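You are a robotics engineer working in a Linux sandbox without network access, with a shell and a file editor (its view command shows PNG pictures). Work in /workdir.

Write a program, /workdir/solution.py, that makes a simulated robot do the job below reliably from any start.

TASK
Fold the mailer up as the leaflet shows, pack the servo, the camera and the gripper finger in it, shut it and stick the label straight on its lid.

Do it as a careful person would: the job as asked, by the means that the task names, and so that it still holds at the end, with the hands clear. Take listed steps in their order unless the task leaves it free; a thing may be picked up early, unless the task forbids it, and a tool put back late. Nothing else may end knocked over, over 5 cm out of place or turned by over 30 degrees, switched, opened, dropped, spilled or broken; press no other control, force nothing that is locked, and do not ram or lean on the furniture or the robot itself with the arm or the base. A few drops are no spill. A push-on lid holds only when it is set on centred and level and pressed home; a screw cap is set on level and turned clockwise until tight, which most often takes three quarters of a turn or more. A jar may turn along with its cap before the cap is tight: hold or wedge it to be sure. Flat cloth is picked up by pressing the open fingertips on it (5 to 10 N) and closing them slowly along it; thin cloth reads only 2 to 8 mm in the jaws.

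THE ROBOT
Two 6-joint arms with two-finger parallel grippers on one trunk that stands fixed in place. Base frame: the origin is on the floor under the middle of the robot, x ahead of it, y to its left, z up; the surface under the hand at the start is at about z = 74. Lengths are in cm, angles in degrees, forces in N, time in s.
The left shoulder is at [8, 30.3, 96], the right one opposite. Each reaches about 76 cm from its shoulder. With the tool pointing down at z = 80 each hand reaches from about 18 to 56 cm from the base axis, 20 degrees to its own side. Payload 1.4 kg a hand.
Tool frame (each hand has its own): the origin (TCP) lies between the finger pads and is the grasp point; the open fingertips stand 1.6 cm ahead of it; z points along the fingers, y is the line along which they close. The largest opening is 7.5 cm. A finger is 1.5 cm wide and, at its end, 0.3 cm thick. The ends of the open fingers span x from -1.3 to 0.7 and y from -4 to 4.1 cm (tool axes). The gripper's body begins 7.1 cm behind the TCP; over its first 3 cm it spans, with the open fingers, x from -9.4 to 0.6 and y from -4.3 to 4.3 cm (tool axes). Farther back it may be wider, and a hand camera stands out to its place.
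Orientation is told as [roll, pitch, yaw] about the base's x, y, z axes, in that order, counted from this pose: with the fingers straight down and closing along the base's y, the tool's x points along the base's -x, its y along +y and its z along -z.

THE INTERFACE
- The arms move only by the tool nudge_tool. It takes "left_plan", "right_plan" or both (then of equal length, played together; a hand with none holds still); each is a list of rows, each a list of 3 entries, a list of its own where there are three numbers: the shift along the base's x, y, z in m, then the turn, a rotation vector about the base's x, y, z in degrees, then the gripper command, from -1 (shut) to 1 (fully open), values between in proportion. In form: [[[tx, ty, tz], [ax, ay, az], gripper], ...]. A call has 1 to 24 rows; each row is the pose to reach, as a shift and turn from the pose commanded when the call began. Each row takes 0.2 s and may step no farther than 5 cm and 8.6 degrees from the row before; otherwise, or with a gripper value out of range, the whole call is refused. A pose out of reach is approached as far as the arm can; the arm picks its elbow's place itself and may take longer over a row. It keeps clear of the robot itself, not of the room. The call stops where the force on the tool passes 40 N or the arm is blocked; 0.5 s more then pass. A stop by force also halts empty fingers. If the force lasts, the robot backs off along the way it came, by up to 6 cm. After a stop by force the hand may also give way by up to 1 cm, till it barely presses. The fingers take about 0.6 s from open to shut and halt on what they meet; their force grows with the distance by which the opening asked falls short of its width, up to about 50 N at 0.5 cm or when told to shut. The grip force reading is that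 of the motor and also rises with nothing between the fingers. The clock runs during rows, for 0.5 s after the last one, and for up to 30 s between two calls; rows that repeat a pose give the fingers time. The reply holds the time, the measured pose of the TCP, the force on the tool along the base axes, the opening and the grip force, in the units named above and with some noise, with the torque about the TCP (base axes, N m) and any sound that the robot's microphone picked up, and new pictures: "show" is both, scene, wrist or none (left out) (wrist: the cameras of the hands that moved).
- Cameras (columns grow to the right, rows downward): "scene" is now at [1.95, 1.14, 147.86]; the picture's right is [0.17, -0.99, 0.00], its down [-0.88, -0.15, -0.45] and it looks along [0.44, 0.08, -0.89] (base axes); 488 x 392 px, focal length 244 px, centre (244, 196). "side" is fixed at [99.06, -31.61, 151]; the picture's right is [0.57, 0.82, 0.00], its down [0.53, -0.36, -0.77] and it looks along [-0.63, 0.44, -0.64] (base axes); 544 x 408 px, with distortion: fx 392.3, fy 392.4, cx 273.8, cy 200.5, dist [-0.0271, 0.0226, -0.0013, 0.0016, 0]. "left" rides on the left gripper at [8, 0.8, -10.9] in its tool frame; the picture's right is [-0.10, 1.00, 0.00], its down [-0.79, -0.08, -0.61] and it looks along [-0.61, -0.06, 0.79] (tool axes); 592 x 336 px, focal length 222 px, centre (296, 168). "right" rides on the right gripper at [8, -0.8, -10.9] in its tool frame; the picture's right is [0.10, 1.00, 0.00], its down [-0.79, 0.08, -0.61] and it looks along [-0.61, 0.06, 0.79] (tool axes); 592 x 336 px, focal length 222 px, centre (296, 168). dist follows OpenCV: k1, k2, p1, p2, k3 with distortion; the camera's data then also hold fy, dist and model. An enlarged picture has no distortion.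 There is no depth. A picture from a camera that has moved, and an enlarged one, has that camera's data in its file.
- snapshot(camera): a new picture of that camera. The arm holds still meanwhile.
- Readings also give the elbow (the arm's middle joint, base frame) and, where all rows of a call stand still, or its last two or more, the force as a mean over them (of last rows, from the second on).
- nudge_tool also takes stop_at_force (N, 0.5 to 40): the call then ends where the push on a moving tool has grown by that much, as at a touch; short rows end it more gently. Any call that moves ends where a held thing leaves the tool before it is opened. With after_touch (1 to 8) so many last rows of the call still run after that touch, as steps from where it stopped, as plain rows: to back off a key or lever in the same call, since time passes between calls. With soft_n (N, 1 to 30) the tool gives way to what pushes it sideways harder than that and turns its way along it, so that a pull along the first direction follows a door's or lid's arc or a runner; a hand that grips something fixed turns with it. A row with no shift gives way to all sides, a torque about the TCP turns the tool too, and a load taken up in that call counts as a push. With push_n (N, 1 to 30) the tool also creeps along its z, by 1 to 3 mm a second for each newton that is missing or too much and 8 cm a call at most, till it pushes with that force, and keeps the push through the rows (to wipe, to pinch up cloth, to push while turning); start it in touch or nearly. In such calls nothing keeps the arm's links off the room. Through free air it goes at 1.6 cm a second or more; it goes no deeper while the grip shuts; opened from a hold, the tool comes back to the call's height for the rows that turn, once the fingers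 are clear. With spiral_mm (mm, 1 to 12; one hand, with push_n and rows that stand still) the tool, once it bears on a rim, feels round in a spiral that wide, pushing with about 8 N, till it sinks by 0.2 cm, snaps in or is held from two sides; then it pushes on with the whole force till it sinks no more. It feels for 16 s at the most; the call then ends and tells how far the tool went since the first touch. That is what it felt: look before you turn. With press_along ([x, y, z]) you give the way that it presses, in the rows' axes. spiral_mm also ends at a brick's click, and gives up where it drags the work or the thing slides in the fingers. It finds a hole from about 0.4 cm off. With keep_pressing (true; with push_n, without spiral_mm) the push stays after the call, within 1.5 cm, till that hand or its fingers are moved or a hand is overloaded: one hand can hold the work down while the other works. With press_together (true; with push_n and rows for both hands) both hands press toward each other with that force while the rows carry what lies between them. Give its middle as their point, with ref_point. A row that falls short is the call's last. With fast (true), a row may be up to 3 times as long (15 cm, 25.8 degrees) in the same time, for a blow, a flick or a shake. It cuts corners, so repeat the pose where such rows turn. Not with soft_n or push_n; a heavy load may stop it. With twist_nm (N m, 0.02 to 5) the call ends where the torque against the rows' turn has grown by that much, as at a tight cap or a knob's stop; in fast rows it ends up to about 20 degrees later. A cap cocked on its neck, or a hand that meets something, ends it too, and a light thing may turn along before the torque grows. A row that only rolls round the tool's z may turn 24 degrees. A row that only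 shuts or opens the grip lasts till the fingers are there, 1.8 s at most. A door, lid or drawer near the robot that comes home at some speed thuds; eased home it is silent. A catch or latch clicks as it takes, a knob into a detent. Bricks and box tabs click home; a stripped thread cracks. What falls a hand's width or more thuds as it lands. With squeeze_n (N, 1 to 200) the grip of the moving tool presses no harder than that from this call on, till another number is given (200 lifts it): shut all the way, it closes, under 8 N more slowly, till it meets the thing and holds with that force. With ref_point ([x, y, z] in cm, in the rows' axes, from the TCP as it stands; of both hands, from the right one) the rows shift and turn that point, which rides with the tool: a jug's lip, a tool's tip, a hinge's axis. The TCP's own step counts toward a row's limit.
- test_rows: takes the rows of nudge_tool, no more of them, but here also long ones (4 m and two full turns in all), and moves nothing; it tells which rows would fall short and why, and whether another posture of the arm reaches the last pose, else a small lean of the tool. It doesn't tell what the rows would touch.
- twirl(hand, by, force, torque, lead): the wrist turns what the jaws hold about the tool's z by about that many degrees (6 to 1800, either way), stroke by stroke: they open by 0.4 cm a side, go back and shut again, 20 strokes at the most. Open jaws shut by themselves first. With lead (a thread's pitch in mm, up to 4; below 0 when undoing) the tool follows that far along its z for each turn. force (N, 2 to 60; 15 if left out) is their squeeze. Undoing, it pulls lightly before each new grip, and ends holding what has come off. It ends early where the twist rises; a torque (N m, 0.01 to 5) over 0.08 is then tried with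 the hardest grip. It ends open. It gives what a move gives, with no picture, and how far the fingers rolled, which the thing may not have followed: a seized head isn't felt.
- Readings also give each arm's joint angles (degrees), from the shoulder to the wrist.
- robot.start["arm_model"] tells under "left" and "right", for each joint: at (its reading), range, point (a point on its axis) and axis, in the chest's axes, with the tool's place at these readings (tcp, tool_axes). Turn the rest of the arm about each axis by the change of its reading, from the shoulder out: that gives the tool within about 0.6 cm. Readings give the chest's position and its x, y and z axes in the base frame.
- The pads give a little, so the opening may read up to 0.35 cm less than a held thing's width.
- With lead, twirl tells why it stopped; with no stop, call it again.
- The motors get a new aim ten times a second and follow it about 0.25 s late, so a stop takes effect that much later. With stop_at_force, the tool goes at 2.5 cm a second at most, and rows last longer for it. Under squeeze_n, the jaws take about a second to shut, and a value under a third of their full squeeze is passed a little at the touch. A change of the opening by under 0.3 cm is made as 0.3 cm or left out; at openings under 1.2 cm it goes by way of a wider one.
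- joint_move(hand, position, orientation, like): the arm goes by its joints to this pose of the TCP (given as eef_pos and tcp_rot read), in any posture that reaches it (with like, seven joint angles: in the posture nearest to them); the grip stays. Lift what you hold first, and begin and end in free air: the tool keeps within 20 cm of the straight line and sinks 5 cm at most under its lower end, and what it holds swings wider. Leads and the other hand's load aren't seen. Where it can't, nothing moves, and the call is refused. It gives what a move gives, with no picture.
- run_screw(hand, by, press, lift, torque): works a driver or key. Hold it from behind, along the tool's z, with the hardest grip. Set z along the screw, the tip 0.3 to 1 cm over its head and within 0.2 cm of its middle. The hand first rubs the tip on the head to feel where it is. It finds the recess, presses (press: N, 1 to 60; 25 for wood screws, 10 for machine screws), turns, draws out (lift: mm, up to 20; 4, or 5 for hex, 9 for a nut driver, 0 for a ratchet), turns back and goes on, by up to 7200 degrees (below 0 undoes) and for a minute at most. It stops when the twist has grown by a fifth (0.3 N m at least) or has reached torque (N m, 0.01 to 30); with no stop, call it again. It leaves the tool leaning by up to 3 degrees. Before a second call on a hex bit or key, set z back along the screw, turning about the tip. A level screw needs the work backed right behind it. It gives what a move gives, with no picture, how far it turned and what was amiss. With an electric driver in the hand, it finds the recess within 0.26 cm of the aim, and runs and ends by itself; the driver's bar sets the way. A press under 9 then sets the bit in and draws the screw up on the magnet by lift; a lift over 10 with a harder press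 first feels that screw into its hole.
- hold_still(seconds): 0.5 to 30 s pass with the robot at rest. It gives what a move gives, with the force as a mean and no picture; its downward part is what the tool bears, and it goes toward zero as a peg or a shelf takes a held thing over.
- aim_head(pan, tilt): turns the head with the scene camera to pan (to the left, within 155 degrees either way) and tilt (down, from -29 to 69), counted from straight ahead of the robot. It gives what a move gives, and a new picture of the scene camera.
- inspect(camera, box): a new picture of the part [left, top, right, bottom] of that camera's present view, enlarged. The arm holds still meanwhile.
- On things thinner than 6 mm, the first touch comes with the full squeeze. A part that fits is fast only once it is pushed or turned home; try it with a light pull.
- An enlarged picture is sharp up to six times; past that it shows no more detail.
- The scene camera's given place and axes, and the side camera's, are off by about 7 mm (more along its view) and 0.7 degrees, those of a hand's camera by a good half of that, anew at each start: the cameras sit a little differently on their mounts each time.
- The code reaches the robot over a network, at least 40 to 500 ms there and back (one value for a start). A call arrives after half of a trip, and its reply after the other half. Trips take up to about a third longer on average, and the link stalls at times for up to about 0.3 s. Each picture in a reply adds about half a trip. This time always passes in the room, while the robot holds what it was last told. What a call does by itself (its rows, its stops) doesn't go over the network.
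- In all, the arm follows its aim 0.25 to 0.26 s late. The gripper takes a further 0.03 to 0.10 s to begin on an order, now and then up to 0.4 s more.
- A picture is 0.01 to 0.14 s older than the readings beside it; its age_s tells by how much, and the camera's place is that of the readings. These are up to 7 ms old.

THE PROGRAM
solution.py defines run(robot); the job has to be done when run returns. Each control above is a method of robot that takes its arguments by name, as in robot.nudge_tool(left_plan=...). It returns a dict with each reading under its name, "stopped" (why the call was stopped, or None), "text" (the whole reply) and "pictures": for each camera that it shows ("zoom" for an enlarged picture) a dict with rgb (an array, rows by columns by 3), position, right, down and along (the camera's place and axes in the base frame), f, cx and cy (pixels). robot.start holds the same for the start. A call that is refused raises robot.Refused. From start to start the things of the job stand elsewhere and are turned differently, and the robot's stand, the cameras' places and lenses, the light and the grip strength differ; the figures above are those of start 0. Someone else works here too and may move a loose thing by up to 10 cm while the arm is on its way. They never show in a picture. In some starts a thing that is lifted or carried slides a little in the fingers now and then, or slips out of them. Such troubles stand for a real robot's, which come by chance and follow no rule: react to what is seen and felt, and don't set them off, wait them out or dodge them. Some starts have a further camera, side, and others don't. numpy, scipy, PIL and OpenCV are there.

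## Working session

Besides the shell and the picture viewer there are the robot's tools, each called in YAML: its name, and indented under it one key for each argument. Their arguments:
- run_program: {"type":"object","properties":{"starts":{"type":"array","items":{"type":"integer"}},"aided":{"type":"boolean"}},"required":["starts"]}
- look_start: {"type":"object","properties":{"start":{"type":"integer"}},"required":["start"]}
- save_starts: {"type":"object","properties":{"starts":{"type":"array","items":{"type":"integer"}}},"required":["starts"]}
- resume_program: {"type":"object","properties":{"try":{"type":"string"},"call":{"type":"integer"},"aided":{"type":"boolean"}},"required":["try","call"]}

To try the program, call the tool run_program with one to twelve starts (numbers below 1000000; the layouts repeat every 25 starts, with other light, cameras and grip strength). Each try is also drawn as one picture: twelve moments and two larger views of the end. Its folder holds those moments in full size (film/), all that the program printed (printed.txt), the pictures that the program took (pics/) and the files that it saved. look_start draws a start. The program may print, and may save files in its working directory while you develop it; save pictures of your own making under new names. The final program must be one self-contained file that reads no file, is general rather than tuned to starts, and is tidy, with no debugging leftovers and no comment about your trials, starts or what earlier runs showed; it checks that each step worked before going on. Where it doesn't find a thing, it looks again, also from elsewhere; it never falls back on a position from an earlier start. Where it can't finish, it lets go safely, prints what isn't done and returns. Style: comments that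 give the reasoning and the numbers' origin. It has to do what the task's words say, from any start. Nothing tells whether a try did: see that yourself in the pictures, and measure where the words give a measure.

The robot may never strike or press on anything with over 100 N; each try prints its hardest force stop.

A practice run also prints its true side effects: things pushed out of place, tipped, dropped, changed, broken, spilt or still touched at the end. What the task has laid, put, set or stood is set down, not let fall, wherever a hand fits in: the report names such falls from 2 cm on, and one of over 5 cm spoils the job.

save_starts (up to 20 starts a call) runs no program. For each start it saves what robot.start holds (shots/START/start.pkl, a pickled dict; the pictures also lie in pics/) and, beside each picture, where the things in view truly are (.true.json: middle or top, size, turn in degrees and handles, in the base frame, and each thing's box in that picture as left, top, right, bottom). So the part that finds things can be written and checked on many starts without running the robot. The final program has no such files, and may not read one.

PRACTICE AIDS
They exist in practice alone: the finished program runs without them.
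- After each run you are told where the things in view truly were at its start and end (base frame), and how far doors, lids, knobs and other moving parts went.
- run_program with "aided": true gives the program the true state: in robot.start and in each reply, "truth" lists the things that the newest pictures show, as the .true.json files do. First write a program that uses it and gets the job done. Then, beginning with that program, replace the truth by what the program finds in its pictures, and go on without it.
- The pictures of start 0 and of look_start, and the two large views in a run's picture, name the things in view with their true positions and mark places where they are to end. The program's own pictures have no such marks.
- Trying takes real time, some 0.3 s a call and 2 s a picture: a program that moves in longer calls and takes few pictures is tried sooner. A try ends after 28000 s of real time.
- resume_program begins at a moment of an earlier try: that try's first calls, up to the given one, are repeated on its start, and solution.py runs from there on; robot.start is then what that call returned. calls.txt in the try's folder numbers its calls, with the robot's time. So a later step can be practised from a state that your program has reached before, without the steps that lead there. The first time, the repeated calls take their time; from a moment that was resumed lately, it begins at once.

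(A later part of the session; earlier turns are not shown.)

```bash
cd /workdir; cat dev/r_label.py; echo ------; cat dev/r.py; echo ------; cat dev/bot2.py; echo -----; cat dev/mk.sh dev/last.sh dev/lay.py dev/vis.py; ls runs | tail -30
```

```text
def lab(b): 
    t=b.truth.get('label')
    if t: log('   label',apply(inv(b.M),t['centre']).round(2),{k:v for k,v in t.items() if k not in('name','box','centre')})
def run(robot):
    b=resume(robot,59,9,OFFS,246); b.mute='F B Lo Ro Lt Rt Li Ri Lfe Rfe Lbe Rbe Lw Rw'.split()
    b.M=pose([43.5,-2.8,74],turn(Z,-92)); h='right'; b.A.update(F=90,B=90,lid=90,tuck=90,Lw=90,Rw=90,Lo=90,Ro=90,Lt=90,Rt=90,Li=90,Ri=90,Lfe=90,Rfe=90,Lbe=90,Rbe=90)
    u0=2.5; top=6.9
    def H(v,z,near=68,gap=0,F=0):
        return b.at(vec(u0,v,z)+gap/2*vec(0,cos(near),sin(near)),lean(h,0,near,90),gap,[0,0,-F])
    def L(u,v,z,F=0): return b.at([u,v,z],lean('left',30,-5,90),0,[0,0,-F])
    def pic(): b.zoom('side',[2,-2,8],22); lab(b)
    b.go(right=[b.at([18,-3,17],lean(h,0,45,90),0),H(-1.8,13)],left=L(-4,5,14)); b.go(right=H(-1.8,11),servo=0.8); b.show('over'); b.sync(); pic(); b.snap('right')
    b.go(right=H(-1.75,top+2.4),step=0.4,servo=0.6); b.show('touch',[h]); pic()
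    b.go(right=H(-2.05,top+1.3),step=0.4,servo=0.6); b.show('lay',[h]); pic()
    b.go(right=H(-2.15,top+0.6),step=0.4,servo=0.6); b.show('lay',[h]); pic()
    b.go(left=[L(u0,3,top+3),L(u0,3,top+0.5)],step=1.5); b.go(left=L(u0,3,top,4),step=0.3,hold=1); b.show('press'); pic()
    b.go(left=L(u0,1,top,4),step=0.5); b.show('wipe'); pic()
    b.go(right=H(-2.15,top+0.6,gap=1.0),hold=2); b.show('open'); pic()
    b.go(right=H(-5.5,top+0.9,gap=1.0),step=0.5); b.show('out'); pic()
    b.go(right=b.at([10,-7,12],lean(h,0,50,90),1),step=1.5)
    b.go(left=L(u0,-3.6,top,4),step=0.5); b.show('wipe'); pic()
    b.go(left=[L(u0,-3.6,top,0),L(u0,-3.6,top+5)]); b.go(left=L(-15,0,top+9)); pic(); b.zoom('scene',[0,0,7],25); lab(b)
------
ITEMS={'servo':(28.5,40.4,28,4.2,-4.7,12,-1.2),'camera':(27.8,25.1,112-180,3.4,0.4,25,0),'gripper finger':(45.3,44.8,16,2.9,5.0,25,0.3)}
def run(robot):
    b=resume(robot,50,9,OFFS,166); b.mute='F B Lo Ro Lt Rt Li Ri Lfe Rfe Lbe Rbe Lw Rw'.split()
    b.A=dict(F=90,B=90,Lo=90,Ro=90,Lt=90,Rt=90,Li=90,Ri=90,Lfe=90,Rfe=90,Lbe=90,Rbe=90)
    b.sync(); h='left'
    b.go(right=b.at([24,-6,18],lean('right',0,20),3))
    for name,(x,y,yaw,w,u,near,vc) in ITEMS.items():
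        I=pose([x,y,74],turn(Z,yaw-90)); R=lean(h,0,near); vt=5.2-9.4*cos(near)+6.1*sin(near); dv=vt-vc
        def G(z,gap,M,u=0,v=0,back=0): return b.at(vec(u,v+dv,z)-back*R[:,2],R,gap,M=M)
        b.go(left=[G(15,w+2.5,I,v=1),G(5,w+2.5,I)]); b.go(left=G(0.4,w+2.5,I),servo=0.8,step=1.5); b.show('around',[h])
        b.go(left=G(0.4,0,I),hold=1,squeeze_n=25); b.show('grip',[h]); b.snap('left'); log(b.truth.get(name))
        b.go(left=[G(4,0,I),G(12,0,I),G(10,0,b.M,-12,vc-4),G(9.5,0,b.M,u*0.9,vc-0.5),G(2.5,0,b.M,u,vc)]); b.show('in',[h]); b.zoom('scene',[0,0,3],30); log(b.truth.get(name))
        b.go(left=G(0.65,0,b.M,u,vc),servo=0.8,step=0.5); b.show('down',[h]); log(b.truth.get(name))
        b.go(left=G(0.65,w+0.8,b.M,u,vc),hold=2,squeeze_n=200); b.show('open',[h]); b.snap('left')
        b.go(left=[G(3,w+0.8,b.M,u,vc),G(9,w+0.8,b.M,u*0.8,vc-0.5),G(11,w+0.8,b.M,-12,vc-4)]); b.show('out',[h]); log(b.truth.get(name))
    b.go(left=b.at([-22,-6,18],R,3)); b.zoom('scene',[0,0,3],30)
------
import json,pickle,sys,os
DRY=bool(os.environ.get('CLEAR'))
np.set_printoptions(suppress=True,linewidth=220,precision=2)
LOGF=open('log.txt','w',buffering=1)
def log(*a): print(*a,file=LOGF)
def sv(name,p): cv2.imwrite(name+'.png',p['rgb'][:,:,::-1])
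SHORT={'mailer front wall':'F','mailer back wall':'B','mailer lid':'lid','mailer tuck flap':'tuck'}
for sd in ('left','right'):
    for a,b_ in (('front ear','fe'),('back ear','be'),('outer wall','o'),('wall top','t'),('inner wall','i'),('lid wing','w')): SHORT[f'mailer {sd} {a}']=sd[0].upper()+b_
SG={'left':-1,'right':1}
OTHER={'left':'right','right':'left'}
U,V,Z=np.eye(3)
def sin(a): return np.sin(np.radians(a))
def cos(a): return np.cos(np.radians(a))
def tool(z,x=None,y=None):
    z=unit(z)
    if x is None: x=np.cross(y,z)
    x=unit(np.array(x)-z*(np.array(x)@z)); return np.c_[x,np.cross(z,x),z]
def lean(h,out=0,near=0,roll=0):
    """camera toward the robot at roll 0, outward at roll 90; wrist leans outward, then toward the robot"""
    s=SG[h]
    return turn(U,near)@turn(V,s*out)@turn(Z,s*roll)@tool(-Z,x=-V)
TIP=vec(0,0,1.6)
KP=vec(80,80,80,10,10,10)
PLAY=vec(0.21,0.65,0.42,0.3,0.38,0.36)
class Aim:
    def __init__(s,T,gap=None,F=(0,0,0),tip=TIP): s.T,s.gap,s.F,s.tip=T,gap,np.array(F,float),tip
class Bot:
    def __init__(s,robot,st,offs,state=None):
        s.robot=robot; s.r=robot.start
        s.ch={h:Chain(st['arm_model'][h],np.array(st['chest position'])) for h in HANDS}
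        s.cams=dict(st["pictures"]); s.offs=offs; s.st=st
        s.cmd={h:s.read(h) for h in HANDS}
        s.aim={h:Aim(s.true(h),s.r[h+'_finger_gap']) for h in HANDS}
        s.play={h:np.zeros(6) for h in HANDS}
        s.n=0; s.k=0; s.states={}; s.truth={}; s.A={}
        if state:
            import copy; s.cmd,aim,s.play,s.n,s.M,s.A=copy.deepcopy(state); s.aim={h:Aim(*aim[h]) for h in HANDS}
    def read(s,h): return pose(s.r[h+'_eef_pos'],from_rpy(s.r[h+'_tcp_rot']))
    def q(s,h): return np.array(s.r[h+'_joint angles'])[[0,1,3,4,5,6]]
    def true(s,h):
        T=s.read(h); q,e=s.ch[h].solve(T,s.q(h)); return s.ch[h].forward(q+s.offs[h])[0]@inv(s.ch[h].forward(q)[0])@T
    def at(s,p,R,gap=None,F=(0,0,0),tip=TIP,M=None):
        M=s.M if M is None else M
        return Aim(M@pose(np.array(p,float)-R@tip,R),gap,M[:3,:3]@np.array(F,float),tip)
    def tip(s,h): return apply(inv(s.M)@s.true(h),s.aim[h].tip)
    def call(s,name,**k):
        r=getattr(s.robot,name)(**k); s.n+=1
        if 'left_eef_pos' in r: s.r=r
        s.truth={t['name']:t for t in r.get('truth',[])}
        for n,t in s.truth.items():
            if n in SHORT: s.A[SHORT[n]]=t['now']
        s.last=r; s.heard=getattr(s,'heard','')+''.join(l for l in r['text'].split('\n') if l.startswith('heard'))
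        extra=[l for l in r['text'].split('\n') if l and not l.startswith(('t:','left_','right_','chest','head','left joints allow','right joints allow','truth','taken','stops so')) and 'times; it has' not in l and 'Enlarged' not in l]
        if extra: log('   #',s.n,extra)
        return r
    def save(s):
        s.states[s.n]=(dict(s.cmd),{h:(a.T,a.gap,a.F,a.tip) for h,a in s.aim.items()},dict(s.play),s.n,s.M,dict(s.A)); pickle.dump(s.states,open('states.pkl','wb'))
    def command(s,h,T,F,tip,q0,play):
        q,e=s.ch[h].solve(T,q0)
        if e>0.1: raise RuntimeError(f'unreachable {h} {apply(inv(s.M)@T,TIP)} {q} {e:.2f}')
        now,pts,ax=s.ch[h].forward(q)
        dq=np.degrees(np.cross(ax,apply(T,tip)-pts)/100@F/KP)
        play=np.clip(play+(q-q0)/0.25,-1,1)
        return s.ch[h].forward(q-s.offs[h]+dq+PLAY*play)[0]@inv(now)@T,q,play
    def go(s,left=None,right=None,step=3.,ang=7.,hold=0,dF=2.,servo=0,**k):
        paths={h:p if isinstance(p,list) else [p] for h,p in (('left',left),('right',right)) if p is not None}
        last={h:s.aim[h] for h in paths}; q={h:s.ch[h].solve(last[h].T,s.q(h))[0] for h in paths}; play=dict(s.play)
        rows={h:[] for h in paths}
        if not hasattr(s,'bias'): s.bias={h:np.zeros(3) for h in HANDS}
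        for h in paths:
            e=apply(s.true(h),s.aim[h].tip)-apply(s.aim[h].T,s.aim[h].tip)
            s.bias[h]=np.clip(s.bias[h]-servo*e,-1.5,1.5) if servo and not DRY else np.zeros(3)
        for i in range(max(map(len,paths.values()))):
            to={h:p[min(i,len(p)-1)] for h,p in paths.items()}
            m=1
            for h,a in to.items():
                if a.gap is None: a.gap=last[h].gap
                if a.T is None: a.T=last[h].T
                d=max(np.linalg.norm(a.T[:3,3]-last[h].T[:3,3])/step,np.linalg.norm(rotvec(a.T[:3,:3]@last[h].T[:3,:3].T))/ang)
                m=max(m,int(np.ceil(d+np.linalg.norm(a.F-last[h].F)/dF*(0.3 if d>1 else 1)-1e-6)),int(np.ceil(np.linalg.norm(a.F-last[h].F)/dF)))
            for h,a in to.items():
                for j in range(1,m+1):
                    mid=Aim(between(last[h].T,a.T,j/m),a.gap,last[h].F+(a.F-last[h].F)*j/m,a.tip)
                    C,q[h],play[h]=s.command(h,mid.T,mid.F,mid.tip,q[h],play[h])
                    rows[h].append((pose(s.bias[h])@C,mid,play[h]))
                last[h]=a
        if DRY and os.environ['CLEAR']=='2':
            import clear
            for h in rows:
                qq=s.q(h)
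                for _,w,_ in rows[h][:-1:2]:
                    qq,_,o=clear.report(h,w.T,s.M,s.A,w.gap,qq,lim=0.6)
                    if o: print('     way',h[0],apply(inv(s.M)@w.T,TIP).round(1),o)
        for h in rows: rows[h]+=[rows[h][-1]]*hold
        slips=0
        while rows[next(iter(rows))]:
            i=0
            while i<len(rows[next(iter(rows))]):
                was={h:r[i-1][0] if i else s.cmd[h] for h,r in rows.items()}
                if any(np.linalg.norm(r[i][0][:3,3]-was[h][:3,3])>4.8 or np.linalg.norm(rotvec(r[i][0][:3,:3]@was[h][:3,:3].T))>8.4 for h,r in rows.items()):
                    for h,r in rows.items(): r.insert(i,(between(was[h],r[i][0],0.5),)+r[i][1:])
                else: i+=1
            plans={h+'_plan':[[((T[:3,3]-s.cmd[h][:3,3])/100).tolist(),rotvec(T[:3,:3]@s.cmd[h][:3,:3].T).tolist(),float(np.clip(w.gap/3.75-1,-1,1))] for T,w,_ in rows[h][:24]] for h in rows}
            r=s.call('nudge_tool',**plans,**k)
            if r['stopped'] and 'held thing left' in r['stopped'] and slips<5:
                n=int(r['stopped'].split('row ')[1].split()[0]); slips+=1
                for h in rows: rows[h]=rows[h][n-1:]
                for h in HANDS:
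                    if h not in rows: rows[h]=[(s.cmd[h],s.aim[h],s.play[h])]*len(rows[OTHER[h]])
                    s.cmd[h]=s.read(h)
                continue
            for h in rows: s.cmd[h],s.aim[h],s.play[h]=rows[h][:24][-1]; rows[h]=rows[h][24:]
            if r['stopped'] or 'out of reach' in r['text']:
                log('   stopped',r['stopped'])
                for h in rows: s.cmd[h]=s.read(h); s.aim[h]=Aim(s.true(h),s.aim[h].gap)
                s.save(); raise RuntimeError('stopped')
        s.save()
        return r
    def swing(s,h,a,hint=None):
        ch=s.ch[h]; q0=ch.solve(s.aim[h].T,s.q(h))[0]; q1,e=ch.solve(a.T,q0 if hint is None else hint,100)
        if e>0.1: raise RuntimeError(f'unreachable swing {q1} {e}')
        n=int(np.abs(q1-q0).max()/6)+1
        return [Aim(ch.forward(q0+(q1-q0)*i/n)[0],a.gap,tip=a.tip) for i in range(1,n)]+[a]
    def jaws(s,hold=0,**k):
        g={h:k.pop(h) for h in HANDS if h in k}
        return s.go(**{h:Aim(s.aim[h].T,v,s.aim[h].F,s.aim[h].tip) for h,v in g.items()},hold=hold,**k)
    def angles(s):
        t=s.truth
        out=' '.join(f"{SHORT[k]}={t[k]['now']:g}" for k in SHORT if k in t and abs(t[k]['now'])>0.4 and SHORT[k] not in getattr(s,'mute',()))
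        if 'mailer' in t: out+=f" M={t['mailer']['centre']},{t['mailer']['yaw']},{t['mailer']['tilt']}"
        return out
    def show(s,tag,hands=HANDS):
        o=''
        for h in hands:
            p=s.tip(h); e=p-apply(inv(s.M)@s.aim[h].T,s.aim[h].tip)
            o+=f" {h[0]}{p.round(1)} e{e.round(1)} F{(s.M[:3,:3].T@s.r[h+'_ft_force']).round(0)} g{s.r[h+'_finger_gap']:.2f}"
        log(s.n,tag,o,s.angles())
        if DRY:
            import clear,hand; P={}
            for h in HANDS: q,P[h],o=clear.report(h,s.aim[h].T,s.M,s.A,s.aim[h].gap,s.q(h),lim=0.8); (h in hands) and print(tag,h[0],o,q.round(0))
            d=hand.dist(P['left'],P['right'])
            if d[0]<2: print('   HANDS',d)
    def expect(s,**k):
        if DRY: s.A.update(k)
    def zoom(s,cam,p,size,name=None):
        P=s.cams[cam]
        d=apply(s.M,p)-P['position']; z=d@P['along']
        u=P['cx']+P['f']*(d@P['right'])/z; v=P['cy']+P['f']*(d@P['down'])/z; w=size/2*P['f']/z
        H,W=P['rgb'].shape[:2]; hh=w*H/W
        u=np.clip(u,w,W-w); v=np.clip(v,hh,H-hh)
        r=s.call('inspect',camera=cam,box=[int(u-w),int(v-hh),int(u+w),int(v+hh)])
        s.k+=1; sv(f'z{s.k:02d}_{s.n}_{name or cam}',r['pictures']['zoom']); log(s.n,'pic',s.k,name,s.angles()); s.save()
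        return r['pictures']['zoom']
    def snap(s,cam,name=None):
        r=s.call('snapshot',camera=cam); s.k+=1; sv(f'z{s.k:02d}_{s.n}_{name or cam}',r['pictures'][cam]); s.save()
    def sync(s):
        if 'mailer' in s.truth:
            t=s.truth['mailer']; c=np.array(t['centre']); yaw=t['yaw']; num=den=0
            for k,w in s.truth.items():
                if 'pivot' in w and k.endswith('outer wall'):
                    p=turn([0,0,1],-yaw)@(w['pivot']-c); num+=p[1]*p[0]; den+=p[0]**2
            if den: yaw+=np.clip(np.degrees(num/den),-.5,.5)
            s.M=pose([c[0],c[1],74.],turn([0,0,1],yaw))
def resume(robot,run,start,offs,call):
    import glob
    d=glob.glob(f'/workdir/runs/{run:03d}_*')[0]
    S=pickle.load(open(d+'/states.pkl','rb')); st=pickle.load(open(f'/workdir/shots/{start}/start.pkl','rb'))
    k=max(k for k in S if k<=call)
    b=Bot(robot,st,offs,S[k]); b.n=call; b.last=robot.start; b.truth={t['name']:t for t in robot.start.get('truth',[])}
    b.states={k:v for k,v in S.items() if k<=call}
    return b
OFFS={'left':vec(0.82,-0.67,1.67,-2.29,1.29,0.36),'right':vec(-0.67,0.52,-0.3,0.51,-0.91,-4.87)}
-----
#!/bin/bash
cd /workdir/dev; cat base.py model.py bot2.py st.py r.py > ../solution.py; [ -n "$1" ] && python3 dry2.py $1
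#!/bin/bash
# usage: last.sh [cols] [scale]
d=$(ls -d /workdir/runs/* | tail -1); echo $d; date; cut -c1-230 $d/log.txt
cd /workdir/dev; python3 -c "
from vis import *
import glob,os
f=sorted(glob.glob('$d/z*.png'))
if f: sheet(f,${1:-4},'t.png',${2:-0.8},[os.path.basename(x)[:-4] for x in f])"
import json,glob,numpy as np
def truth(n):
    o={}
    for f in glob.glob(f'/workdir/shots/{n}/pics/*.true.json'):
        t=json.load(open(f))
        for x in (t if isinstance(t,list) else t.get('things',t)): o[x['name']]=x
    return o
from base import *
def cam_T(P): return pose(P['position'],np.c_[P['right'],P['down'],P['along']])
def proj(P,X,T=None):
    T=cam_T(P) if T is None else T
    c=(np.asarray(X,float)-T[:3,3])@T[:3,:3]
    return c[...,:2]/c[...,2:]*P['f']+[P['cx'],P['cy']]
def sheet(ims,cols,name,scale=1.,labels=None):
    ims=[cv2.imread(i) if isinstance(i,str) else i for i in ims]
    h,w=ims[0].shape[:2]; h=int(h*scale); w=int(w*scale)
    ims=[cv2.resize(i,(w,h),interpolation=cv2.INTER_AREA if scale<1 else cv2.INTER_CUBIC) for i in ims]
    for k,i in enumerate(ims): cv2.putText(i,str(labels[k] if labels else k),(4,16),0,0.5,(0,255,255),1)
    while len(ims)%cols: ims.append(np.zeros_like(ims[0]))
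    cv2.imwrite(name,np.vstack([np.hstack(ims[r:r+cols]) for r in range(0,len(ims),cols)]))
def rect(P,T,ra,rb,S=30,a=0,b=1,off=0,grid=2,gamma=0.7,cT=None):
    A,B=np.meshgrid(np.arange(ra[0],ra[1],1/S),np.arange(rb[1],rb[0],-1/S))
    X=np.zeros(A.shape+(3,)); X[...,a]=A; X[...,b]=B; X[...,3-a-b]=off
    uv=proj(P,apply(T,X),cT).astype(np.float32)
    im=cv2.remap(P['rgb'][:,:,::-1],uv[...,0]-.5,uv[...,1]-.5,cv2.INTER_CUBIC)
    im=(255*(im/255.)**gamma).astype(np.uint8)
    if grid:
        for x in range(int(ra[0]),int(ra[1])+1):
            if x%grid==0:
                c=int(round((x-ra[0])*S)); im[:,min(c,im.shape[1]-1)]=im[:,min(c,im.shape[1]-1)]*0.75; cv2.putText(im,str(x),(c+2,12),0,0.4,(0,0,255),1)
        for y in range(int(rb[0]),int(rb[1])+1):
            if y%grid==0:
                c=int(round((rb[1]-y)*S)); im[min(c,im.shape[0]-1)]=im[min(c,im.shape[0]-1)]*0.75; cv2.putText(im,str(y),(2,c-2),0,0.4,(0,0,255),1)
    return im
040_start9
041_start9
042_start9
043_start9
044_start9
045_start9
046_start9
047_start9
048_start9
049_start9
050_start9
051_start9
052_start9
053_start9
054_start9
055_start9
056_start9
057_start9
058_start9
059_start9
060_start9
061_start9
062_start9
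063_start13
063_start2
063_start5
063_start8
064_start13
064_start2
064_start8
```

```bash
cd /workdir; cat src/fake.py; echo ----; cat src/t1.py; echo ----; cat src/t2.py; echo ----; cat src/t3.py; echo ---; cat src/q.py; for r in $(ls runs | tail -26); do echo "== $r"; [ -f runs/$r/solution.py ] && awk '/^def run/,0' runs/$r/solution.py | head -12 | cut -c1-220; done 2>/dev/null | head -150
```

```text
# kinematic stand-in for the robot: checks reach, hand-hand and hand-body clearance
import sys,pickle,os,runpy,json,glob,numpy as np
sys.path.insert(0,'/workdir/dev')
from base import *
import hand
from lay import truth
np.set_printoptions(legacy='1.25',suppress=True,precision=1,linewidth=200)
class Fake:
    class Refused(Exception): pass
    def __init__(s,n):
        s.start=pickle.load(open(f'/workdir/shots/{n}/start.pkl','rb')); s.start['truth']=list(truth(n).values()); s.r=dict(s.start); s.r['text']=''; s.n=0; s.fake=n
        s.ch={h:Chain(s.start['arm_model'][h],np.array(s.start['chest position'])) for h in HANDS}
        s.T={h:pose(s.r[h+'_eef_pos'],from_rpy(s.r[h+'_tcp_rot'])) for h in HANDS}
        s.q={h:np.array(s.r[h+'_joint angles'])[[0,1,3,4,5,6]] for h in HANDS}; s.watch=None; s.check=True
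    def nudge_tool(s,left_plan=None,right_plan=None,**k):
        s.r=dict(s.r); s.n+=1; T0=dict(s.T); N=len(left_plan or right_plan); worst={}
        for i in range(N):
            for h,pl in (('left',left_plan),('right',right_plan)):
                if pl is None: continue
                d,a,g=pl[i]; T=pose(T0[h][:3,3]+100*np.array(d),from_rotvec(a)@T0[h][:3,:3]); q,e=s.ch[h].solve(T,s.q[h])
                if e>0.1: print('ROW SHORT',s.n,h,i,T[:3,3].round(1),q.round(0),e)
                s.T[h],s.q[h]=T,q
                s.r[h+'_eef_pos']=T[:3,3].tolist(); s.r[h+'_tcp_rot']=to_rpy(T[:3,:3]).tolist(); s.r[h+'_joint angles']=np.insert(q,2,0).tolist(); s.r[h+'_finger_gap']=3.75*(g+1)
            if s.check and (N-1-i)%3==0:
                A={h:hand.arm(h,s.q[h],s.r[h+'_finger_gap']) for h in HANDS}; found=[]
                if np.linalg.norm(s.T['left'][:3,3]-s.T['right'][:3,3])<45:
                    d=hand.dist(A['left'],A['right'])
                    if d[0]<3: found.append((f'hands {d[1]}-{d[2]}',d[0]))
                for h,pl in (('left',left_plan),('right',right_plan)):
                    if pl is None: continue
                    for kp,p in A[h].items():
                        db=np.hypot(np.maximum(p[:,0]-15,0),np.maximum(p[:,2]-89.5,0)).min()
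                        if db<1 and kp not in('upper','fore'): found.append((f'{h[0]} {kp}-beam',db))
                    m=np.minimum(s.q[h]-s.ch[h].range[:,0],s.ch[h].range[:,1]-s.q[h])
                    if m.min()<5: found.append((f'{h[0]} J{m.argmin()+1}',m.min()))
                    if s.watch: found+=s.watch(h,A[h],s.T[h],s.r[h+'_finger_gap'])
                for kk,d in found: worst[kk]=min(worst.get(kk,99),d)
        if worst: print('  ',s.n,' '.join(f'[{k} {d:.1f}]' for k,d in worst.items()))
        s.r['t']+=0.5+0.2*N
        return s.r
    def __getattr__(s,n):
        if n.startswith('__'): raise AttributeError(n)
        def f(**k):
            s.n+=1; r=dict(s.r); r['pictures']=dict(s.start['pictures'],zoom=s.start['pictures']['scene']); return r
        return f
if __name__=='__main__':
    os.makedirs('/tmp/dry',exist_ok=True); os.chdir('/tmp/dry')
    R=Fake(int(sys.argv[1])); runpy.run_path('/workdir/solution.py')['run'](R); print('dry ok',R.r['t'])
----
exec(open('q.py').read()+open('p2.py').read()); from lay import truth
import glob,time
from vis import sheet
np.set_printoptions(precision=2)
class R: pass
ims=[]
for d in sorted(glob.glob('/workdir/runs/064*')):
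    out,st=pickle.load(open(d+'/data.pkl','rb')); r=R(); r.start=st; A=Arms(r); T={t['name']:t for t in out[0][4]}
    t0=time.time(); M=spot_blank(View(out[0][2])); sc=View(out[1][2]); M,_,n=fit_mailer([sc],M,{})
    print(d[-7:],place(M),n,T['mailer']['centre'],T['mailer']['yaw'],round(time.time()-t0,1))
    shots=[(k,q[k][1],View(p)) for tag,k,p,q,_ in out if tag=='cal']
    off,mount,M,cnt=fit_robot(A,sc,shots,M)
    print(off,place(M),M[2,3],cnt,round(time.time()-t0,1)); print({k:np.r_[m[:3,3],rotvec(m[:3,:3])] for k,m in mount.items()})
    for (h,q,v),o in zip(shots,[o for o in out if o[0]=='cal']):
        v.T=A.correction(h,q,off[h])@v.given@mount[h]; e=v.card_edges(folded(M,{}),4); er=v.edge_errors(e,folded(M,{})); print(f'{np.median(np.abs(er)):.2f}',end=' ')
        if 'start2' in d:
            im=o[2]['rgb'][:,:,::-1].copy()
            for p in v.project(carried(folded(M,{}),e[0],e[1])): cv2.circle(im,(int(p[0]),int(p[1])),1,(0,0,255),-1)
            ims.append(im)
    print()
sheet(ims,4,'/workdir/dev/t.png',0.7)
----
exec(open('q.py').read()+open('p2.py').read()); from lay import truth
import glob,time
np.set_printoptions(precision=2)
class R: pass
def trueM(T):
    c=np.array(T['mailer']['centre']); yaw=T['mailer']['yaw']; P=[];Q=[]
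    loc={'left outer wall':(-13.24,0),'right outer wall':(13.24,0),'left inner wall':(-20.66,0),'right inner wall':(20.66,0),'left wall top':(-16.98,0),'right wall top':(16.98,0),'lid':(0,18.92),'tuck flap':(0,27.97),'front wall':(0,-9.56),'back wall':(0,9.55)}
    for k,p in loc.items():
        if 'mailer '+k in T: P.append(p);Q.append(T['mailer '+k]['centre'][:2])
    P=np.array(P+[(0,0)]);Q=np.array(Q+[c[:2]])
    x=least_squares(lambda x:(apply(flat(*x),raised(P,0))[:,:2]-Q).ravel(),[c[0],c[1],yaw]).x
    return flat(*x)
def grav(ch,q):
    T,p,a=ch.links(q)
    coms=[(p[1]+p[2])/2,(p[2]+p[3])/2,p[3],p[4],apply(T,[-4.4,0,-9])]; m=[1.3,1.0,0.45,0.4,0.75]; tau=np.zeros(6)
    for c,mm,j in zip(coms,m,[1,2,3,4,5]):
        for i in range(j+1): tau[i]+=a[i]@np.cross((c-p[i])/100,[0,0,-9.81*mm])
    return tau
D=[]
for d in sorted(glob.glob('/workdir/runs/064*')):
    out,st=pickle.load(open(d+'/data.pkl','rb')); r=R(); r.start=st; A=Arms(r); T={t['name']:t for o in out for t in o[4]}
    M=spot_blank(View(out[0][2])); sc=View(out[1][2]); M,_,n=fit_mailer([sc],M,{})
    shots=[(k,q[k][1],View(p)) for tag,k,p,q,_ in out if tag=='cal']; reads=[q[k][0] for tag,k,p,q,_ in out if tag=='cal']
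    off,mount,M,cnt=fit_robot(A,sc,shots,M); Mt=trueM(T); F=folded(Mt,{})
    for (h,q,v),rd in zip(shots,reads):
        v.T=Mt@inv(M)@A.correction(h,q,off[h])@v.given@mount[h]; T0=v.T
        for reach in (4,3):
            e=v.card_edges(F,reach); s=least_squares(lambda x:v.edge_errors(e,F,T0@nudged(x)),np.zeros(6),loss='cauchy',f_scale=0.5); v.T=T0@nudged(s.x)
        D.append((d[-2:],h,A.chain[h],q,v.given,v.T,rd,e,v,F))
        Tt=v.T@inv(v.given)@rd
        print(d[-2:],h[0],q.round(0),'fk-read',(A.chain[h].forward(q)-rd)[:3,3],'tcp err',(Tt-rd)[:3,3],rotvec(Tt[:3,:3]@rd[:3,:3].T),len(e[0]),round(np.median(np.abs(s.fun)),2))
for mode in ('offs','offs+base','offs+grav','offs+base+grav','offs+links'):
  for key in sorted({d[:2] for d in D}):
    G=[d for d in D if d[:2]==key]; ch=G[0][2]; taus=[grav(ch,d[3]) for d in G]
    def f(x):
        r=[]
        for d,t in zip(G,taus):
            dq=x[:6]+(x[18:24]*t if 'grav' in mode else 0); C=ch.forward(d[3]+dq)@inv(ch.forward(d[3]))@d[4]@nudged(x[6:12])
            if 'base' in mode: C=nudged(x[12:18])@C
            r.append(d[8].edge_errors(d[7],d[9],C))
        return np.r_[np.concatenate(r),x[:6]/2,x[6:12]/.4,x[12:18]/.5,x[18:]/vec(1,.3,.3,1,1,1)]
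    if mode=='offs+links': continue
    s=least_squares(f,np.zeros(24),loss='soft_l1',f_scale=.7)
    print(mode,key,round(s.cost),s.x[:6],s.x[6:12],s.x[12:18] if 'base' in mode else '',s.x[18:] if 'grav' in mode else '')
----
exec(open('q.py').read()+open('p2.py').read())
from vis import sheet
np.set_printoptions(precision=2)
class R: pass
def apex(view,guess):
    u,v=np.round(guess).astype(int); w=view.light[v-16:v+24,u-16:u+17]
    back=np.median(w[:5]); dark=np.percentile(w[-10:],15)
    if back<1.8*dark: return None
    n,lab=cv2.connectedComponents((w<(back+dark)/2).astype(np.uint8))
    k=np.bincount(lab[-1][lab[-1]>0],minlength=2).argmax(); rows,cols=np.nonzero(lab==k)
    top=rows.min(); 
    if top<3 or (rows<top+4).sum()>30: return None
    return vec(u-16+cols[rows<top+3].mean()+.5,v-16+top)
res={};ims=[]
for n in range(25):
    st=pickle.load(open(f'/workdir/shots/{n}/start.pkl','rb')); r=R(); r.start=st; A=Arms(r)
    for h in HANDS:
        v=View(st['pictures'][h]); g=A.gap(h)
        for s in (-1,1):
            p=v.project(apply(A.read(h),[.65,s*(g/2+.15),1.6])); a=apex(v,p)
            res.setdefault((h,s),[]).append(a-p if a is not None else [np.nan]*2)
            if n<6:
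                u_,v_=np.round(p).astype(int); im=cv2.resize(st['pictures'][h]['rgb'][v_-16:v_+24,u_-16:u_+17,::-1],None,fx=4,fy=4,interpolation=cv2.INTER_NEAREST)
                if a is not None: cv2.circle(im,tuple(((a-[u_-16,v_-16])*4).astype(int).tolist()),2,(0,0,255),-1)
                ims.append(im)
for k,v in res.items(): v=np.array(v); print(k,np.nanmean(v,0),np.nanstd(v,0),np.isnan(v[:,0]).sum())
for h in HANDS: d=np.array(res[h,1])-np.array(res[h,-1]); print(np.nanmean(d,0),np.nanstd(d,0))
sheet(ims,12,'/workdir/dev/t.png')
---
exec(open('p0.py').read()+open('p1.py').read())
import pickle,sys
sys.path.insert(0,'/workdir/dev')
np.set_printoptions(legacy='1.25',suppress=True,precision=1,linewidth=200)
ST=pickle.load(open('/workdir/shots/9/start.pkl','rb')); CH={h:Chain(ST['arm_model'][h],np.array(ST['chest position'])) for h in HANDS}
def ik(h,a):
    q=CH[h].at.copy(); T0=CH[h].forward(q)
    for t in np.linspace(.1,1,10): q,ok=CH[h].solve(between(T0,a.T,t),q)
    return q,ok
== 044_start9
def run(robot):
    b=resume(robot,41,9,OFFS,93); b.sync()
    tuck(b,'right')
== 045_start9
def run(robot):
    b=resume(robot,44,9,OFFS,105); b.sync()
    h='right'; s=1; near=45; v=2.8
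    R=lean(h,0,near); v0=v+(R@(PALM-TIP))[1]
    def P(z,gap,F): return b.at([s*9.5,v0,z],R,gap,[-s*1,0,-F],PALM)
    for F in (22,26,30,34):
        b.go(**{h:P(7.1,1.0,F)},hold=1); b.show(f'press{F}')
    b.snap(h)
    b.go(**{h:P(7.1,0,32)},hold=2); b.show('shut',[h])
    b.go(**{h:P(7.5,2.5,0)},hold=2,dF=5); b.show('open',[h])
    b.go(**{h:b.at([s*9.5,-2,12],lean(h,0,30),2.5)}); b.show('off',[h])
    b.zoom('scene',[s*9,0,4],30)
== 046_start9
def run(robot):
    b=resume(robot,44,9,OFFS,105); b.sync()
    h='right'; s=1; near=45; v=2.8
    R=lean(h,0,near); v0=v+(R@(PALM-TIP))[1]
    R=lean(h,0,54)
    def P(z,gap,F): return b.at([s*9.5,v0,z],R,gap,[-s*1,0,-F],PALM)
    for F in (18,22,26,29):
        b.go(**{h:P(7.1,1.0,F)},hold=1); b.show(f'press{F}')
    b.snap(h); b.zoom('scene',[s*9,0,4],25); b.zoom('side',[s*9,0,4],25)
    b.go(**{h:P(7.1,0,29)},hold=2); b.show('shut',[h])
    b.go(**{h:P(7.5,2.5,0)},hold=2,dF=5); b.show('open',[h])
    b.go(**{h:b.at([s*9.5,-2,12],lean(h,0,30),2.5)}); b.show('off',[h])
== 047_start9
def run(robot):
    b=resume(robot,46,9,OFFS,112); b.sync()
    h='right'; s=1; near=45; v=2.8
    R=lean(h,0,near); v0=v+(R@(PALM-TIP))[1]
    R=lean(h,0,54)
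    def P(z,gap,F): return b.at([s*9.5,v0,z],R,gap,[-s*1,0,-F],PALM)
    log(list(robot.start.keys())); log(robot.start['text'][:1500])
    for i in range(3):
        b.call('hold_still',seconds=1); b.show('wait',[h]); log([l for l in b.last['text'].split('\n') if 'click' in l or 'sound' in l])
    b.go(**{h:P(7.1,0,29)},hold=2); b.show('shut',[h]); log([l for l in b.last['text'].split('\n') if 'click' in l or 'sound' in l])
    b.go(**{h:P(7.1,1.5,29)},hold=2); b.show('loose',[h]); log([l for l in b.last['text'].split('\n') if 'click' in l or 'sound' in l])
    b.go(**{h:P(7.5,2.5,0)},hold=2,dF=5); b.show('open',[h]); log([l for l in b.last['text'].split('\n') if 'click' in l or 'sound' in l])
== 048_start9
def run(robot):
    b=resume(robot,47,9,OFFS,118); b.sync()
    free=grip_wall(b,'right')
    let_ear(b)
    side_wall(b,'left')
    tuck(b,'left')
    free()
    b.go(left=b.at([-9.5,-2,11],lean('left',0,30),2.5))
    b.go(left=b.at([-24,-2,14],lean('left',0,10),2.5),right=b.at([24,-2,14],lean('right',0,10),2.5))
    b.zoom('scene',[0,3,6],40); b.zoom('side',[0,3,6],40)
== 049_start9
def run(robot):
    b=resume(robot,48,9,OFFS,134); b.sync()
    tuck(b,'left')
    grip_wall(b,'left')()
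    grip_wall(b,'right')()
    b.go(left=b.at([-24,-2,14],lean('left',0,10),2.5),right=b.at([24,-2,14],lean('right',0,10),2.5))
    b.zoom('scene',[0,3,6],40); b.zoom('side',[0,3,6],40)
== 050_start9
def run(robot):
    b=resume(robot,49,9,OFFS,144); b.sync()
    seat(b,'left',-2.9)
    grip_wall(b,'left')()
    grip_wall(b,'right')()
    b.go(left=b.at([-24,-2,14],lean('left',0,10),2.5),right=b.at([24,-2,14],lean('right',0,10),2.5))
    b.zoom('scene',[0,3,6],40); b.zoom('side',[0,3,6],40)
== 051_start9
def run(robot):
    b=resume(robot,50,9,OFFS,166); b.sync()
    b.expect(F=90,B=90,Lo=90,Ro=90,Lt=90,Rt=90,Li=90,Ri=90)
    b.go(**{h:b.at([SG[h]*21,2,21],lean(h,35,0,70),3.5) for h in HANDS})
    wings(b)
    b.go(left=b.at([-19,-3,22],lean('left',40,10,20),0))
    b.zoom('scene',[0,3,10],45)
    flap(b)
    b.zoom('scene',[0,3,10],45)
    lower_lid(b)
    b.zoom('scene',[0,3,6],40); b.zoom('side',[0,3,6],40)
== 052_start9
def run(robot):
    b=resume(robot,51,9,OFFS,167); b.sync()
    b.expect(F=90,B=90,Lo=90,Ro=90,Lt=90,Rt=90,Li=90,Ri=90)
    wings(b,pose([44,0,74],turn(Z,-90)))
    b.go(**{h:b.at([SG[h]*19,-8,17],lean(h,20,50,20),2) for h in HANDS}); b.show('aside')
    b.zoom('scene',[0,3,6],40); b.zoom('side',[0,3,6],40)
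== 053_start9
def run(robot):
    b=resume(robot,52,9,OFFS,176)
    b.expect(F=90,B=90,Lo=90,Ro=90,Lt=90,Rt=90,Li=90,Ri=90,lid=38)
    handover(b)
    b.zoom('side',[0,3,8],40)
    flap(b)
    b.zoom('side',[0,3,8],40)
    sweep(b)
    b.go(**{h:b.at([SG[h]*19,-4,15],lean(h,20,20,70),2) for h in HANDS}); b.show('aside')
    b.zoom('scene',[0,3,6],40); b.call('hold_still',seconds=10); b.show('wait'); b.zoom('side',[0,3,6],40)
== 054_start9
def run(robot):
    b=resume(robot,52,9,OFFS,176); b.mute='F B Lo Ro Lt Rt Li Ri Lfe Rfe Lbe Rbe'.split()
    b.expect(F=90,B=90,Lo=90,Ro=90,Lt=90,Rt=90,Li=90,Ri=90,lid=38)
    flap(b)
    b.zoom('side',[0,3,8],40)
    shut(b)
    b.go(**{h:b.at([SG[h]*19,-4,15],lean(h,20,20,70),2) for h in HANDS}); b.show('aside')
    b.zoom('scene',[0,3,6],40); b.call('hold_still',seconds=10); b.show('wait'); b.zoom('side',[0,3,6],40)
== 055_start9
def run(robot):
    b=resume(robot,52,9,OFFS,176); b.mute='F B Lo Ro Lt Rt Li Ri Lfe Rfe Lbe Rbe'.split()
    b.expect(F=90,B=90,Lo=90,Ro=90,Lt=90,Rt=90,Li=90,Ri=90,lid=38)
    flap(b)
    shut(b)
    b.go(left=b.at([-19,-4,15],lean('left',20,20,70),2)); b.show('aside')
    b.zoom('scene',[0,3,6],40); b.call('hold_still',seconds=10); b.show('wait'); b.zoom('side',[0,3,6],40)
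== 056_start9
def run(robot):
    b=resume(robot,52,9,OFFS,176); b.mute='F B Lo Ro Lt Rt Li Ri Lfe Rfe Lbe Rbe'.split()
    b.expect(F=90,B=90,Lo=90,Ro=90,Lt=90,Rt=90,Li=90,Ri=90,lid=38)
    flap(b)
    shut(b)
    b.go(**{h:b.at([SG[h]*19,-4,17],lean(h,20,20,70),2) for h in HANDS}); b.show('aside')
    b.zoom('scene',[0,3,6],40); b.call('hold_still',seconds=10); b.show('wait'); b.zoom('side',[0,3,6],40)
== 057_start9
def run(robot):
    b=resume(robot,52,9,OFFS,176); b.mute='F B Lo Ro Lt Rt Li Ri Lfe Rfe Lbe Rbe'.split()
    b.expect(F=90,B=90,Lo=90,Ro=90,Lt=90,Rt=90,Li=90,Ri=90,lid=38)
    flap(b)
    shut(b)
    b.go(**{h:b.at([SG[h]*19,-4,17],lean(h,20,20,70),2) for h in HANDS}); b.show('aside')
    b.zoom('scene',[0,3,6],40); b.call('hold_still',seconds=10); b.show('wait'); b.zoom('side',[0,3,6],40)
== 058_start9
def run(robot):
    b=resume(robot,57,9,OFFS,222); b.mute='F B Lo Ro Lt Rt Li Ri Lfe Rfe Lbe Rbe'.split()
    b.sync(); L=pose([33,-38.2,81.5],turn(Z,-105))
    b.go(right=b.at([8,5,22],lean('right',10,20,0),7))
    M=b.M; b.M=L
    b.zoom('scene',[0,1,-2],24); b.zoom('side',[0,1,-2],24)
    b.go(right=b.at([0,-5,8],lean('right',0,20,0),7)); b.snap('right')
    b.go(right=b.at([0,-4,5],lean('right',0,35,0),7)); b.snap('right')
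    b.go(right=b.at([5,-3,3],lean('right',35,10,45),7)); b.snap('right')
== 059_start9
def run(robot):
    b=resume(robot,57,9,OFFS,222); b.mute='F B Lo Ro Lt Rt Li Ri Lfe Rfe Lbe Rbe lid Lw Rw'.split()
    b.sync(); L=pose([33,-38.2,81.55],turn(Z,-105)); h='right'
    M=b.M; b.M=L
    near=33; R=lean(h,0,near,90); n=vec(0,cos(near),sin(near))
    def low(v,z,gap): return b.at(vec(0,v,z)+gap/2*n,R,gap)
```

```bash
cd /workdir; for r in 02[6-9] 03 04[0-3] 059; do for d in runs/${r}*; do echo "== $d"; awk '/^def run/,0' $d/solution.py | head -24 | cut -c1-240; done; done 2>/dev/null | head -190
```

```text
== runs/026_start3
def run(robot):
    b=Bot(robot,robot.start,OFFS); b.M=pose([38,0,74.0],turn([0,0,1],-90))
    R0=tool([0,0,-1],x=[0,-1,0])
    b.go(left=b.at([-18,0,14],R0),right=b.at([18,0,14],R0))
    rng=np.random.default_rng(0); data=[]; X={h:np.zeros(6) for h in HANDS}
    for i in range(60):
        sc=[1,0.1,0.3][i%3]; P={}
        for h in HANDS:
            X[h]=np.clip(X[h]+sc*rng.normal(size=6),-1,1); x=X[h]; s=SG[h]
            R=turn([0,1,0],s*(20+20*x[3]))@turn([1,0,0],15*x[4])@turn([0,0,1],s*(30+50*x[5]))@R0
            P[h]=b.at([s*(16+5*x[0]),6*x[1],15+4*x[2]],R)
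        b.go(**P,step=[3,1,2][i%3])
        data.append({h:(b.ch[h].solve(b.cmd[h],b.q(h))[0],b.ch[h].solve(b.read(h),b.q(h))[0],b.q(h),b.r[h+'_ft_force'],b.r[h+'_wrist_torque'],b.cmd[h],b.read(h)) for h in HANDS})
        if i%10==0:
            b.call('hold_still',seconds=1)
            for h in HANDS: log(h,data[-1][h][1]-data[-1][h][0],b.ch[h].solve(b.read(h),b.q(h))[0]-data[-1][h][0])
    pickle.dump(data,open('lag.pkl','wb'))
== runs/026_start9
def run(robot):
    b=Bot(robot,robot.start,OFFS); b.M=pose([38,0,74.0],turn([0,0,1],-90))
    R0=tool([0,0,-1],x=[0,-1,0])
    b.go(left=b.at([-18,0,14],R0),right=b.at([18,0,14],R0))
    rng=np.random.default_rng(0); data=[]; X={h:np.zeros(6) for h in HANDS}
    for i in range(60):
        sc=[1,0.1,0.3][i%3]; P={}
        for h in HANDS:
            X[h]=np.clip(X[h]+sc*rng.normal(size=6),-1,1); x=X[h]; s=SG[h]
            R=turn([0,1,0],s*(20+20*x[3]))@turn([1,0,0],15*x[4])@turn([0,0,1],s*(30+50*x[5]))@R0
            P[h]=b.at([s*(16+5*x[0]),6*x[1],15+4*x[2]],R)
        b.go(**P,step=[3,1,2][i%3])
        data.append({h:(b.ch[h].solve(b.cmd[h],b.q(h))[0],b.ch[h].solve(b.read(h),b.q(h))[0],b.q(h),b.r[h+'_ft_force'],b.r[h+'_wrist_torque'],b.cmd[h],b.read(h)) for h in HANDS})
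        if i%10==0:
            b.call('hold_still',seconds=1)
            for h in HANDS: log(h,data[-1][h][1]-data[-1][h][0],b.ch[h].solve(b.read(h),b.q(h))[0]-data[-1][h][0])
    pickle.dump(data,open('lag.pkl','wb'))
== runs/027_start3
def run(robot):
    b=Bot(robot,robot.start,OFFS); b.M=pose([38,0,74.0],turn([0,0,1],-90))
    R0=tool([0,0,-1],x=[0,-1,0])
    b.go(left=b.at([-18,0,14],R0),right=b.at([18,0,14],R0))
    rng=np.random.default_rng(0); data=[]; X={h:np.zeros(6) for h in HANDS}
    for i in range(75):
        sc=[1,0.1,0.3][i%3]; P={}
        for h in HANDS:
            X[h]=np.clip(X[h]+sc*rng.normal(size=6),-1,1); x=X[h]; s=SG[h]
            R=turn([0,1,0],s*(20+20*x[3]))@turn([1,0,0],15*x[4])@turn([0,0,1],s*(30+50*x[5]))@R0
            P[h]=b.at([s*(16+5*x[0]),6*x[1],13+3*x[2]],R)
        try: b.go(**P,step=[3,1,2][i%3])
        except RuntimeError: continue
        data.append({h:(b.ch[h].solve(b.cmd[h],b.q(h))[0],b.ch[h].solve(b.read(h),b.q(h))[0],b.q(h),b.r[h+'_ft_force'],b.r[h+'_wrist_torque'],b.cmd[h],b.read(h)) for h in HANDS})
        if False:
            b.call('hold_still',seconds=1)
            for h in HANDS: log(h,data[-1][h][1]-data[-1][h][0],b.ch[h].solve(b.read(h),b.q(h))[0]-data[-1][h][0])
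    pickle.dump(data,open('lag.pkl','wb'))
== runs/027_start9
def run(robot):
    b=Bot(robot,robot.start,OFFS); b.M=pose([38,0,74.0],turn([0,0,1],-90))
    R0=tool([0,0,-1],x=[0,-1,0])
    b.go(left=b.at([-18,0,14],R0),right=b.at([18,0,14],R0))
    rng=np.random.default_rng(0); data=[]; X={h:np.zeros(6) for h in HANDS}
    for i in range(75):
        sc=[1,0.1,0.3][i%3]; P={}
        for h in HANDS:
            X[h]=np.clip(X[h]+sc*rng.normal(size=6),-1,1); x=X[h]; s=SG[h]
            R=turn([0,1,0],s*(20+20*x[3]))@turn([1,0,0],15*x[4])@turn([0,0,1],s*(30+50*x[5]))@R0
            P[h]=b.at([s*(16+5*x[0]),6*x[1],13+3*x[2]],R)
        try: b.go(**P,step=[3,1,2][i%3])
        except RuntimeError: continue
        data.append({h:(b.ch[h].solve(b.cmd[h],b.q(h))[0],b.ch[h].solve(b.read(h),b.q(h))[0],b.q(h),b.r[h+'_ft_force'],b.r[h+'_wrist_torque'],b.cmd[h],b.read(h)) for h in HANDS})
        if False:
            b.call('hold_still',seconds=1)
            for h in HANDS: log(h,data[-1][h][1]-data[-1][h][0],b.ch[h].solve(b.read(h),b.q(h))[0]-data[-1][h][0])
    pickle.dump(data,open('lag.pkl','wb'))
== runs/028_start9
def run(robot):
    b=Bot(robot,robot.start,OFFS); b.M=pose([41.5,-2.2,74.0],turn([0,0,1],-100.2))
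    lift_sides(b,pose([37,-1,74.0],turn(Z,-90))); b.sync(); b.zoom('scene',[0,5,2],70)
    holder(b,'left',-6,0,18)
    rollover(b,'right')
== runs/029_start9
def run(robot):
    b=resume(robot,28,9,OFFS,12); b.sync()
    rollover(b,'right')
== runs/030_start9
def run(robot):
    b=resume(robot,29,9,OFFS,21); b.sync()
    tuck(b,'right')
== runs/031_start9
def run(robot):
    b=resume(robot,29,9,OFFS,21); b.sync()
    tuck(b,'right')
== runs/032_start9
def run(robot):
    b=resume(robot,28,9,OFFS,10); b.sync()
    rock(b,1,(15,30,45,58),33,1.5); b.sync()
    rock(b,-1,(15,30,45,55),-22,3)
== runs/033_start9
def run(robot):
    b=resume(robot,28,9,OFFS,10); b.sync()
    rock(b,-1,(20,40,52),-24,3)('left','right'); b.sync()
    back_wall(b,rock(b,1,(20,40,58),33,1.5))
== runs/034_start9
def run(robot):
    b=resume(robot,33,9,OFFS,30); b.sync()
    back_wall(b)
== runs/035_start9
def run(robot):
    b=resume(robot,33,9,OFFS,18); b.sync()
    free=rock(b,1,78,47,1.5,-6)
    free('left'); holder(b,'left',-6,2.6,20,out=28,near=10); free('right'); b.sync()
    front_wall(b)
    unhold(b,'left',8); b.sync(); holder(b,'left',-16.2,-2,22,out=28); b.sync()
    back_wall(b)
== runs/036_start9
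def run(robot):
    b=resume(robot,35,9,OFFS,28); b.sync()
    front_wall(b)
    unhold(b,'left',8); b.sync(); holder(b,'left',-16.2,-2,22,out=28); b.sync()
    back_wall(b)
== runs/037_start9
def run(robot):
    b=resume(robot,36,9,OFFS,40); b.sync()
    unhold(b,'left',8); b.sync(); holder(b,'left',-6.5,0,20,out=30,roll=90); b.sync()
    back_wall(b,True,35)
    unhold(b,'left',9); b.sync(); holder(b,'left',-16.2,0,22,out=28); b.sync()
    back_wall(b,False,50)
== runs/038_start9
def run(robot):
    b=resume(robot,37,9,OFFS,69); b.sync(); b.expect(F=90,B=82,lid=0)
    unhold(b,'left',9); b.sync()
    for h in ('right','left'):
        free=pin_hold(b,OTHER[h]); b.sync()
        ear(b,h,1,-24); ear(b,h,-1,-43)
        free(); b.sync()
    b.zoom('scene',[0,0,3],50)
== runs/039_start9
def run(robot):
    b=resume(robot,28,9,OFFS,10); b.sync()
    back_ears(b); b.sync()
    b.go(right=b.at([20,-5,14],lean('right',8),0))
    holder(b,'left',-6,0,24,out=28); b.sync()
    front_wall(b)
    unhold(b,'left',9); b.sync(); b.zoom('scene',[0,0,3],55)
    for h in ('right','left'):
        free=wall_hold(b,OTHER[h]); b.sync()
        front_ear(b,h,-12)
        free(); b.sync()
    b.go(right=b.at([20,-5,14],lean('right',8),0))
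    b.zoom('scene',[0,0,3],55)
    back_wall(b)
    b.zoom('scene',[0,0,3],55)
== runs/040_start9
def run(robot):
    b=resume(robot,39,9,OFFS,23); b.sync()
    holder(b,'left',-2.5,3,26,out=30,near=0); b.sync()
    front_wall(b)
    unhold(b,'left',9); b.sync(); b.zoom('scene',[0,0,3],55)
    if b.truth and b.A.get("F",0)<60: return
    for h in ('right','left'):
        free=wall_hold(b,OTHER[h]); b.sync()
        front_ear(b,h,-12)
        free(); b.sync()
    b.go(right=b.at([20,-5,14],lean('right',8),0))
    b.zoom('scene',[0,0,3],55)
== runs/041_start9
def run(robot):
    b=resume(robot,40,9,OFFS,58); b.sync()
    free=wall_hold(b,'right',goal=pose([38,0,74],turn(Z,-90))); b.sync()
    front_ear(b,'left',-3)
    free(); b.sync()
    b.go(right=b.at([20,-5,14],lean('right',8),0))
    back_wall(b); b.sync()
    b.zoom('scene',[0,0,3],55)
    side_wall(b,'right'); b.sync()
    tuck(b,'right')
== runs/042_start9
def run(robot):
    b=resume(robot,41,9,OFFS,93); b.sync()
    tuck(b,'right')
== runs/043_start9
def run(robot):
    b=resume(robot,42,9,OFFS,106); b.sync(); h='right'; s=1
    def P(z,gap,F,near=44,v=2): return b.at([s*9.5,v,z],lean(h,0,near),gap,[-s*1.5,0,-F])
    b.go(right=P(3.2,1.4,2),step=1); b.show('tilt',[h]); b.snap(h)
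    for z,F in ((2,4),(1.3,8),(1.2,14),(1.2,22)):
        b.go(right=P(z,1.4,F),step=0.5,hold=1); b.show('press',[h])
    b.snap(h)
    b.go(right=P(1.2,1.0,22),hold=2); b.show('close',[h])
    b.go(right=P(1.2,0,22),hold=2); b.show('shut',[h]); b.snap(h)
```

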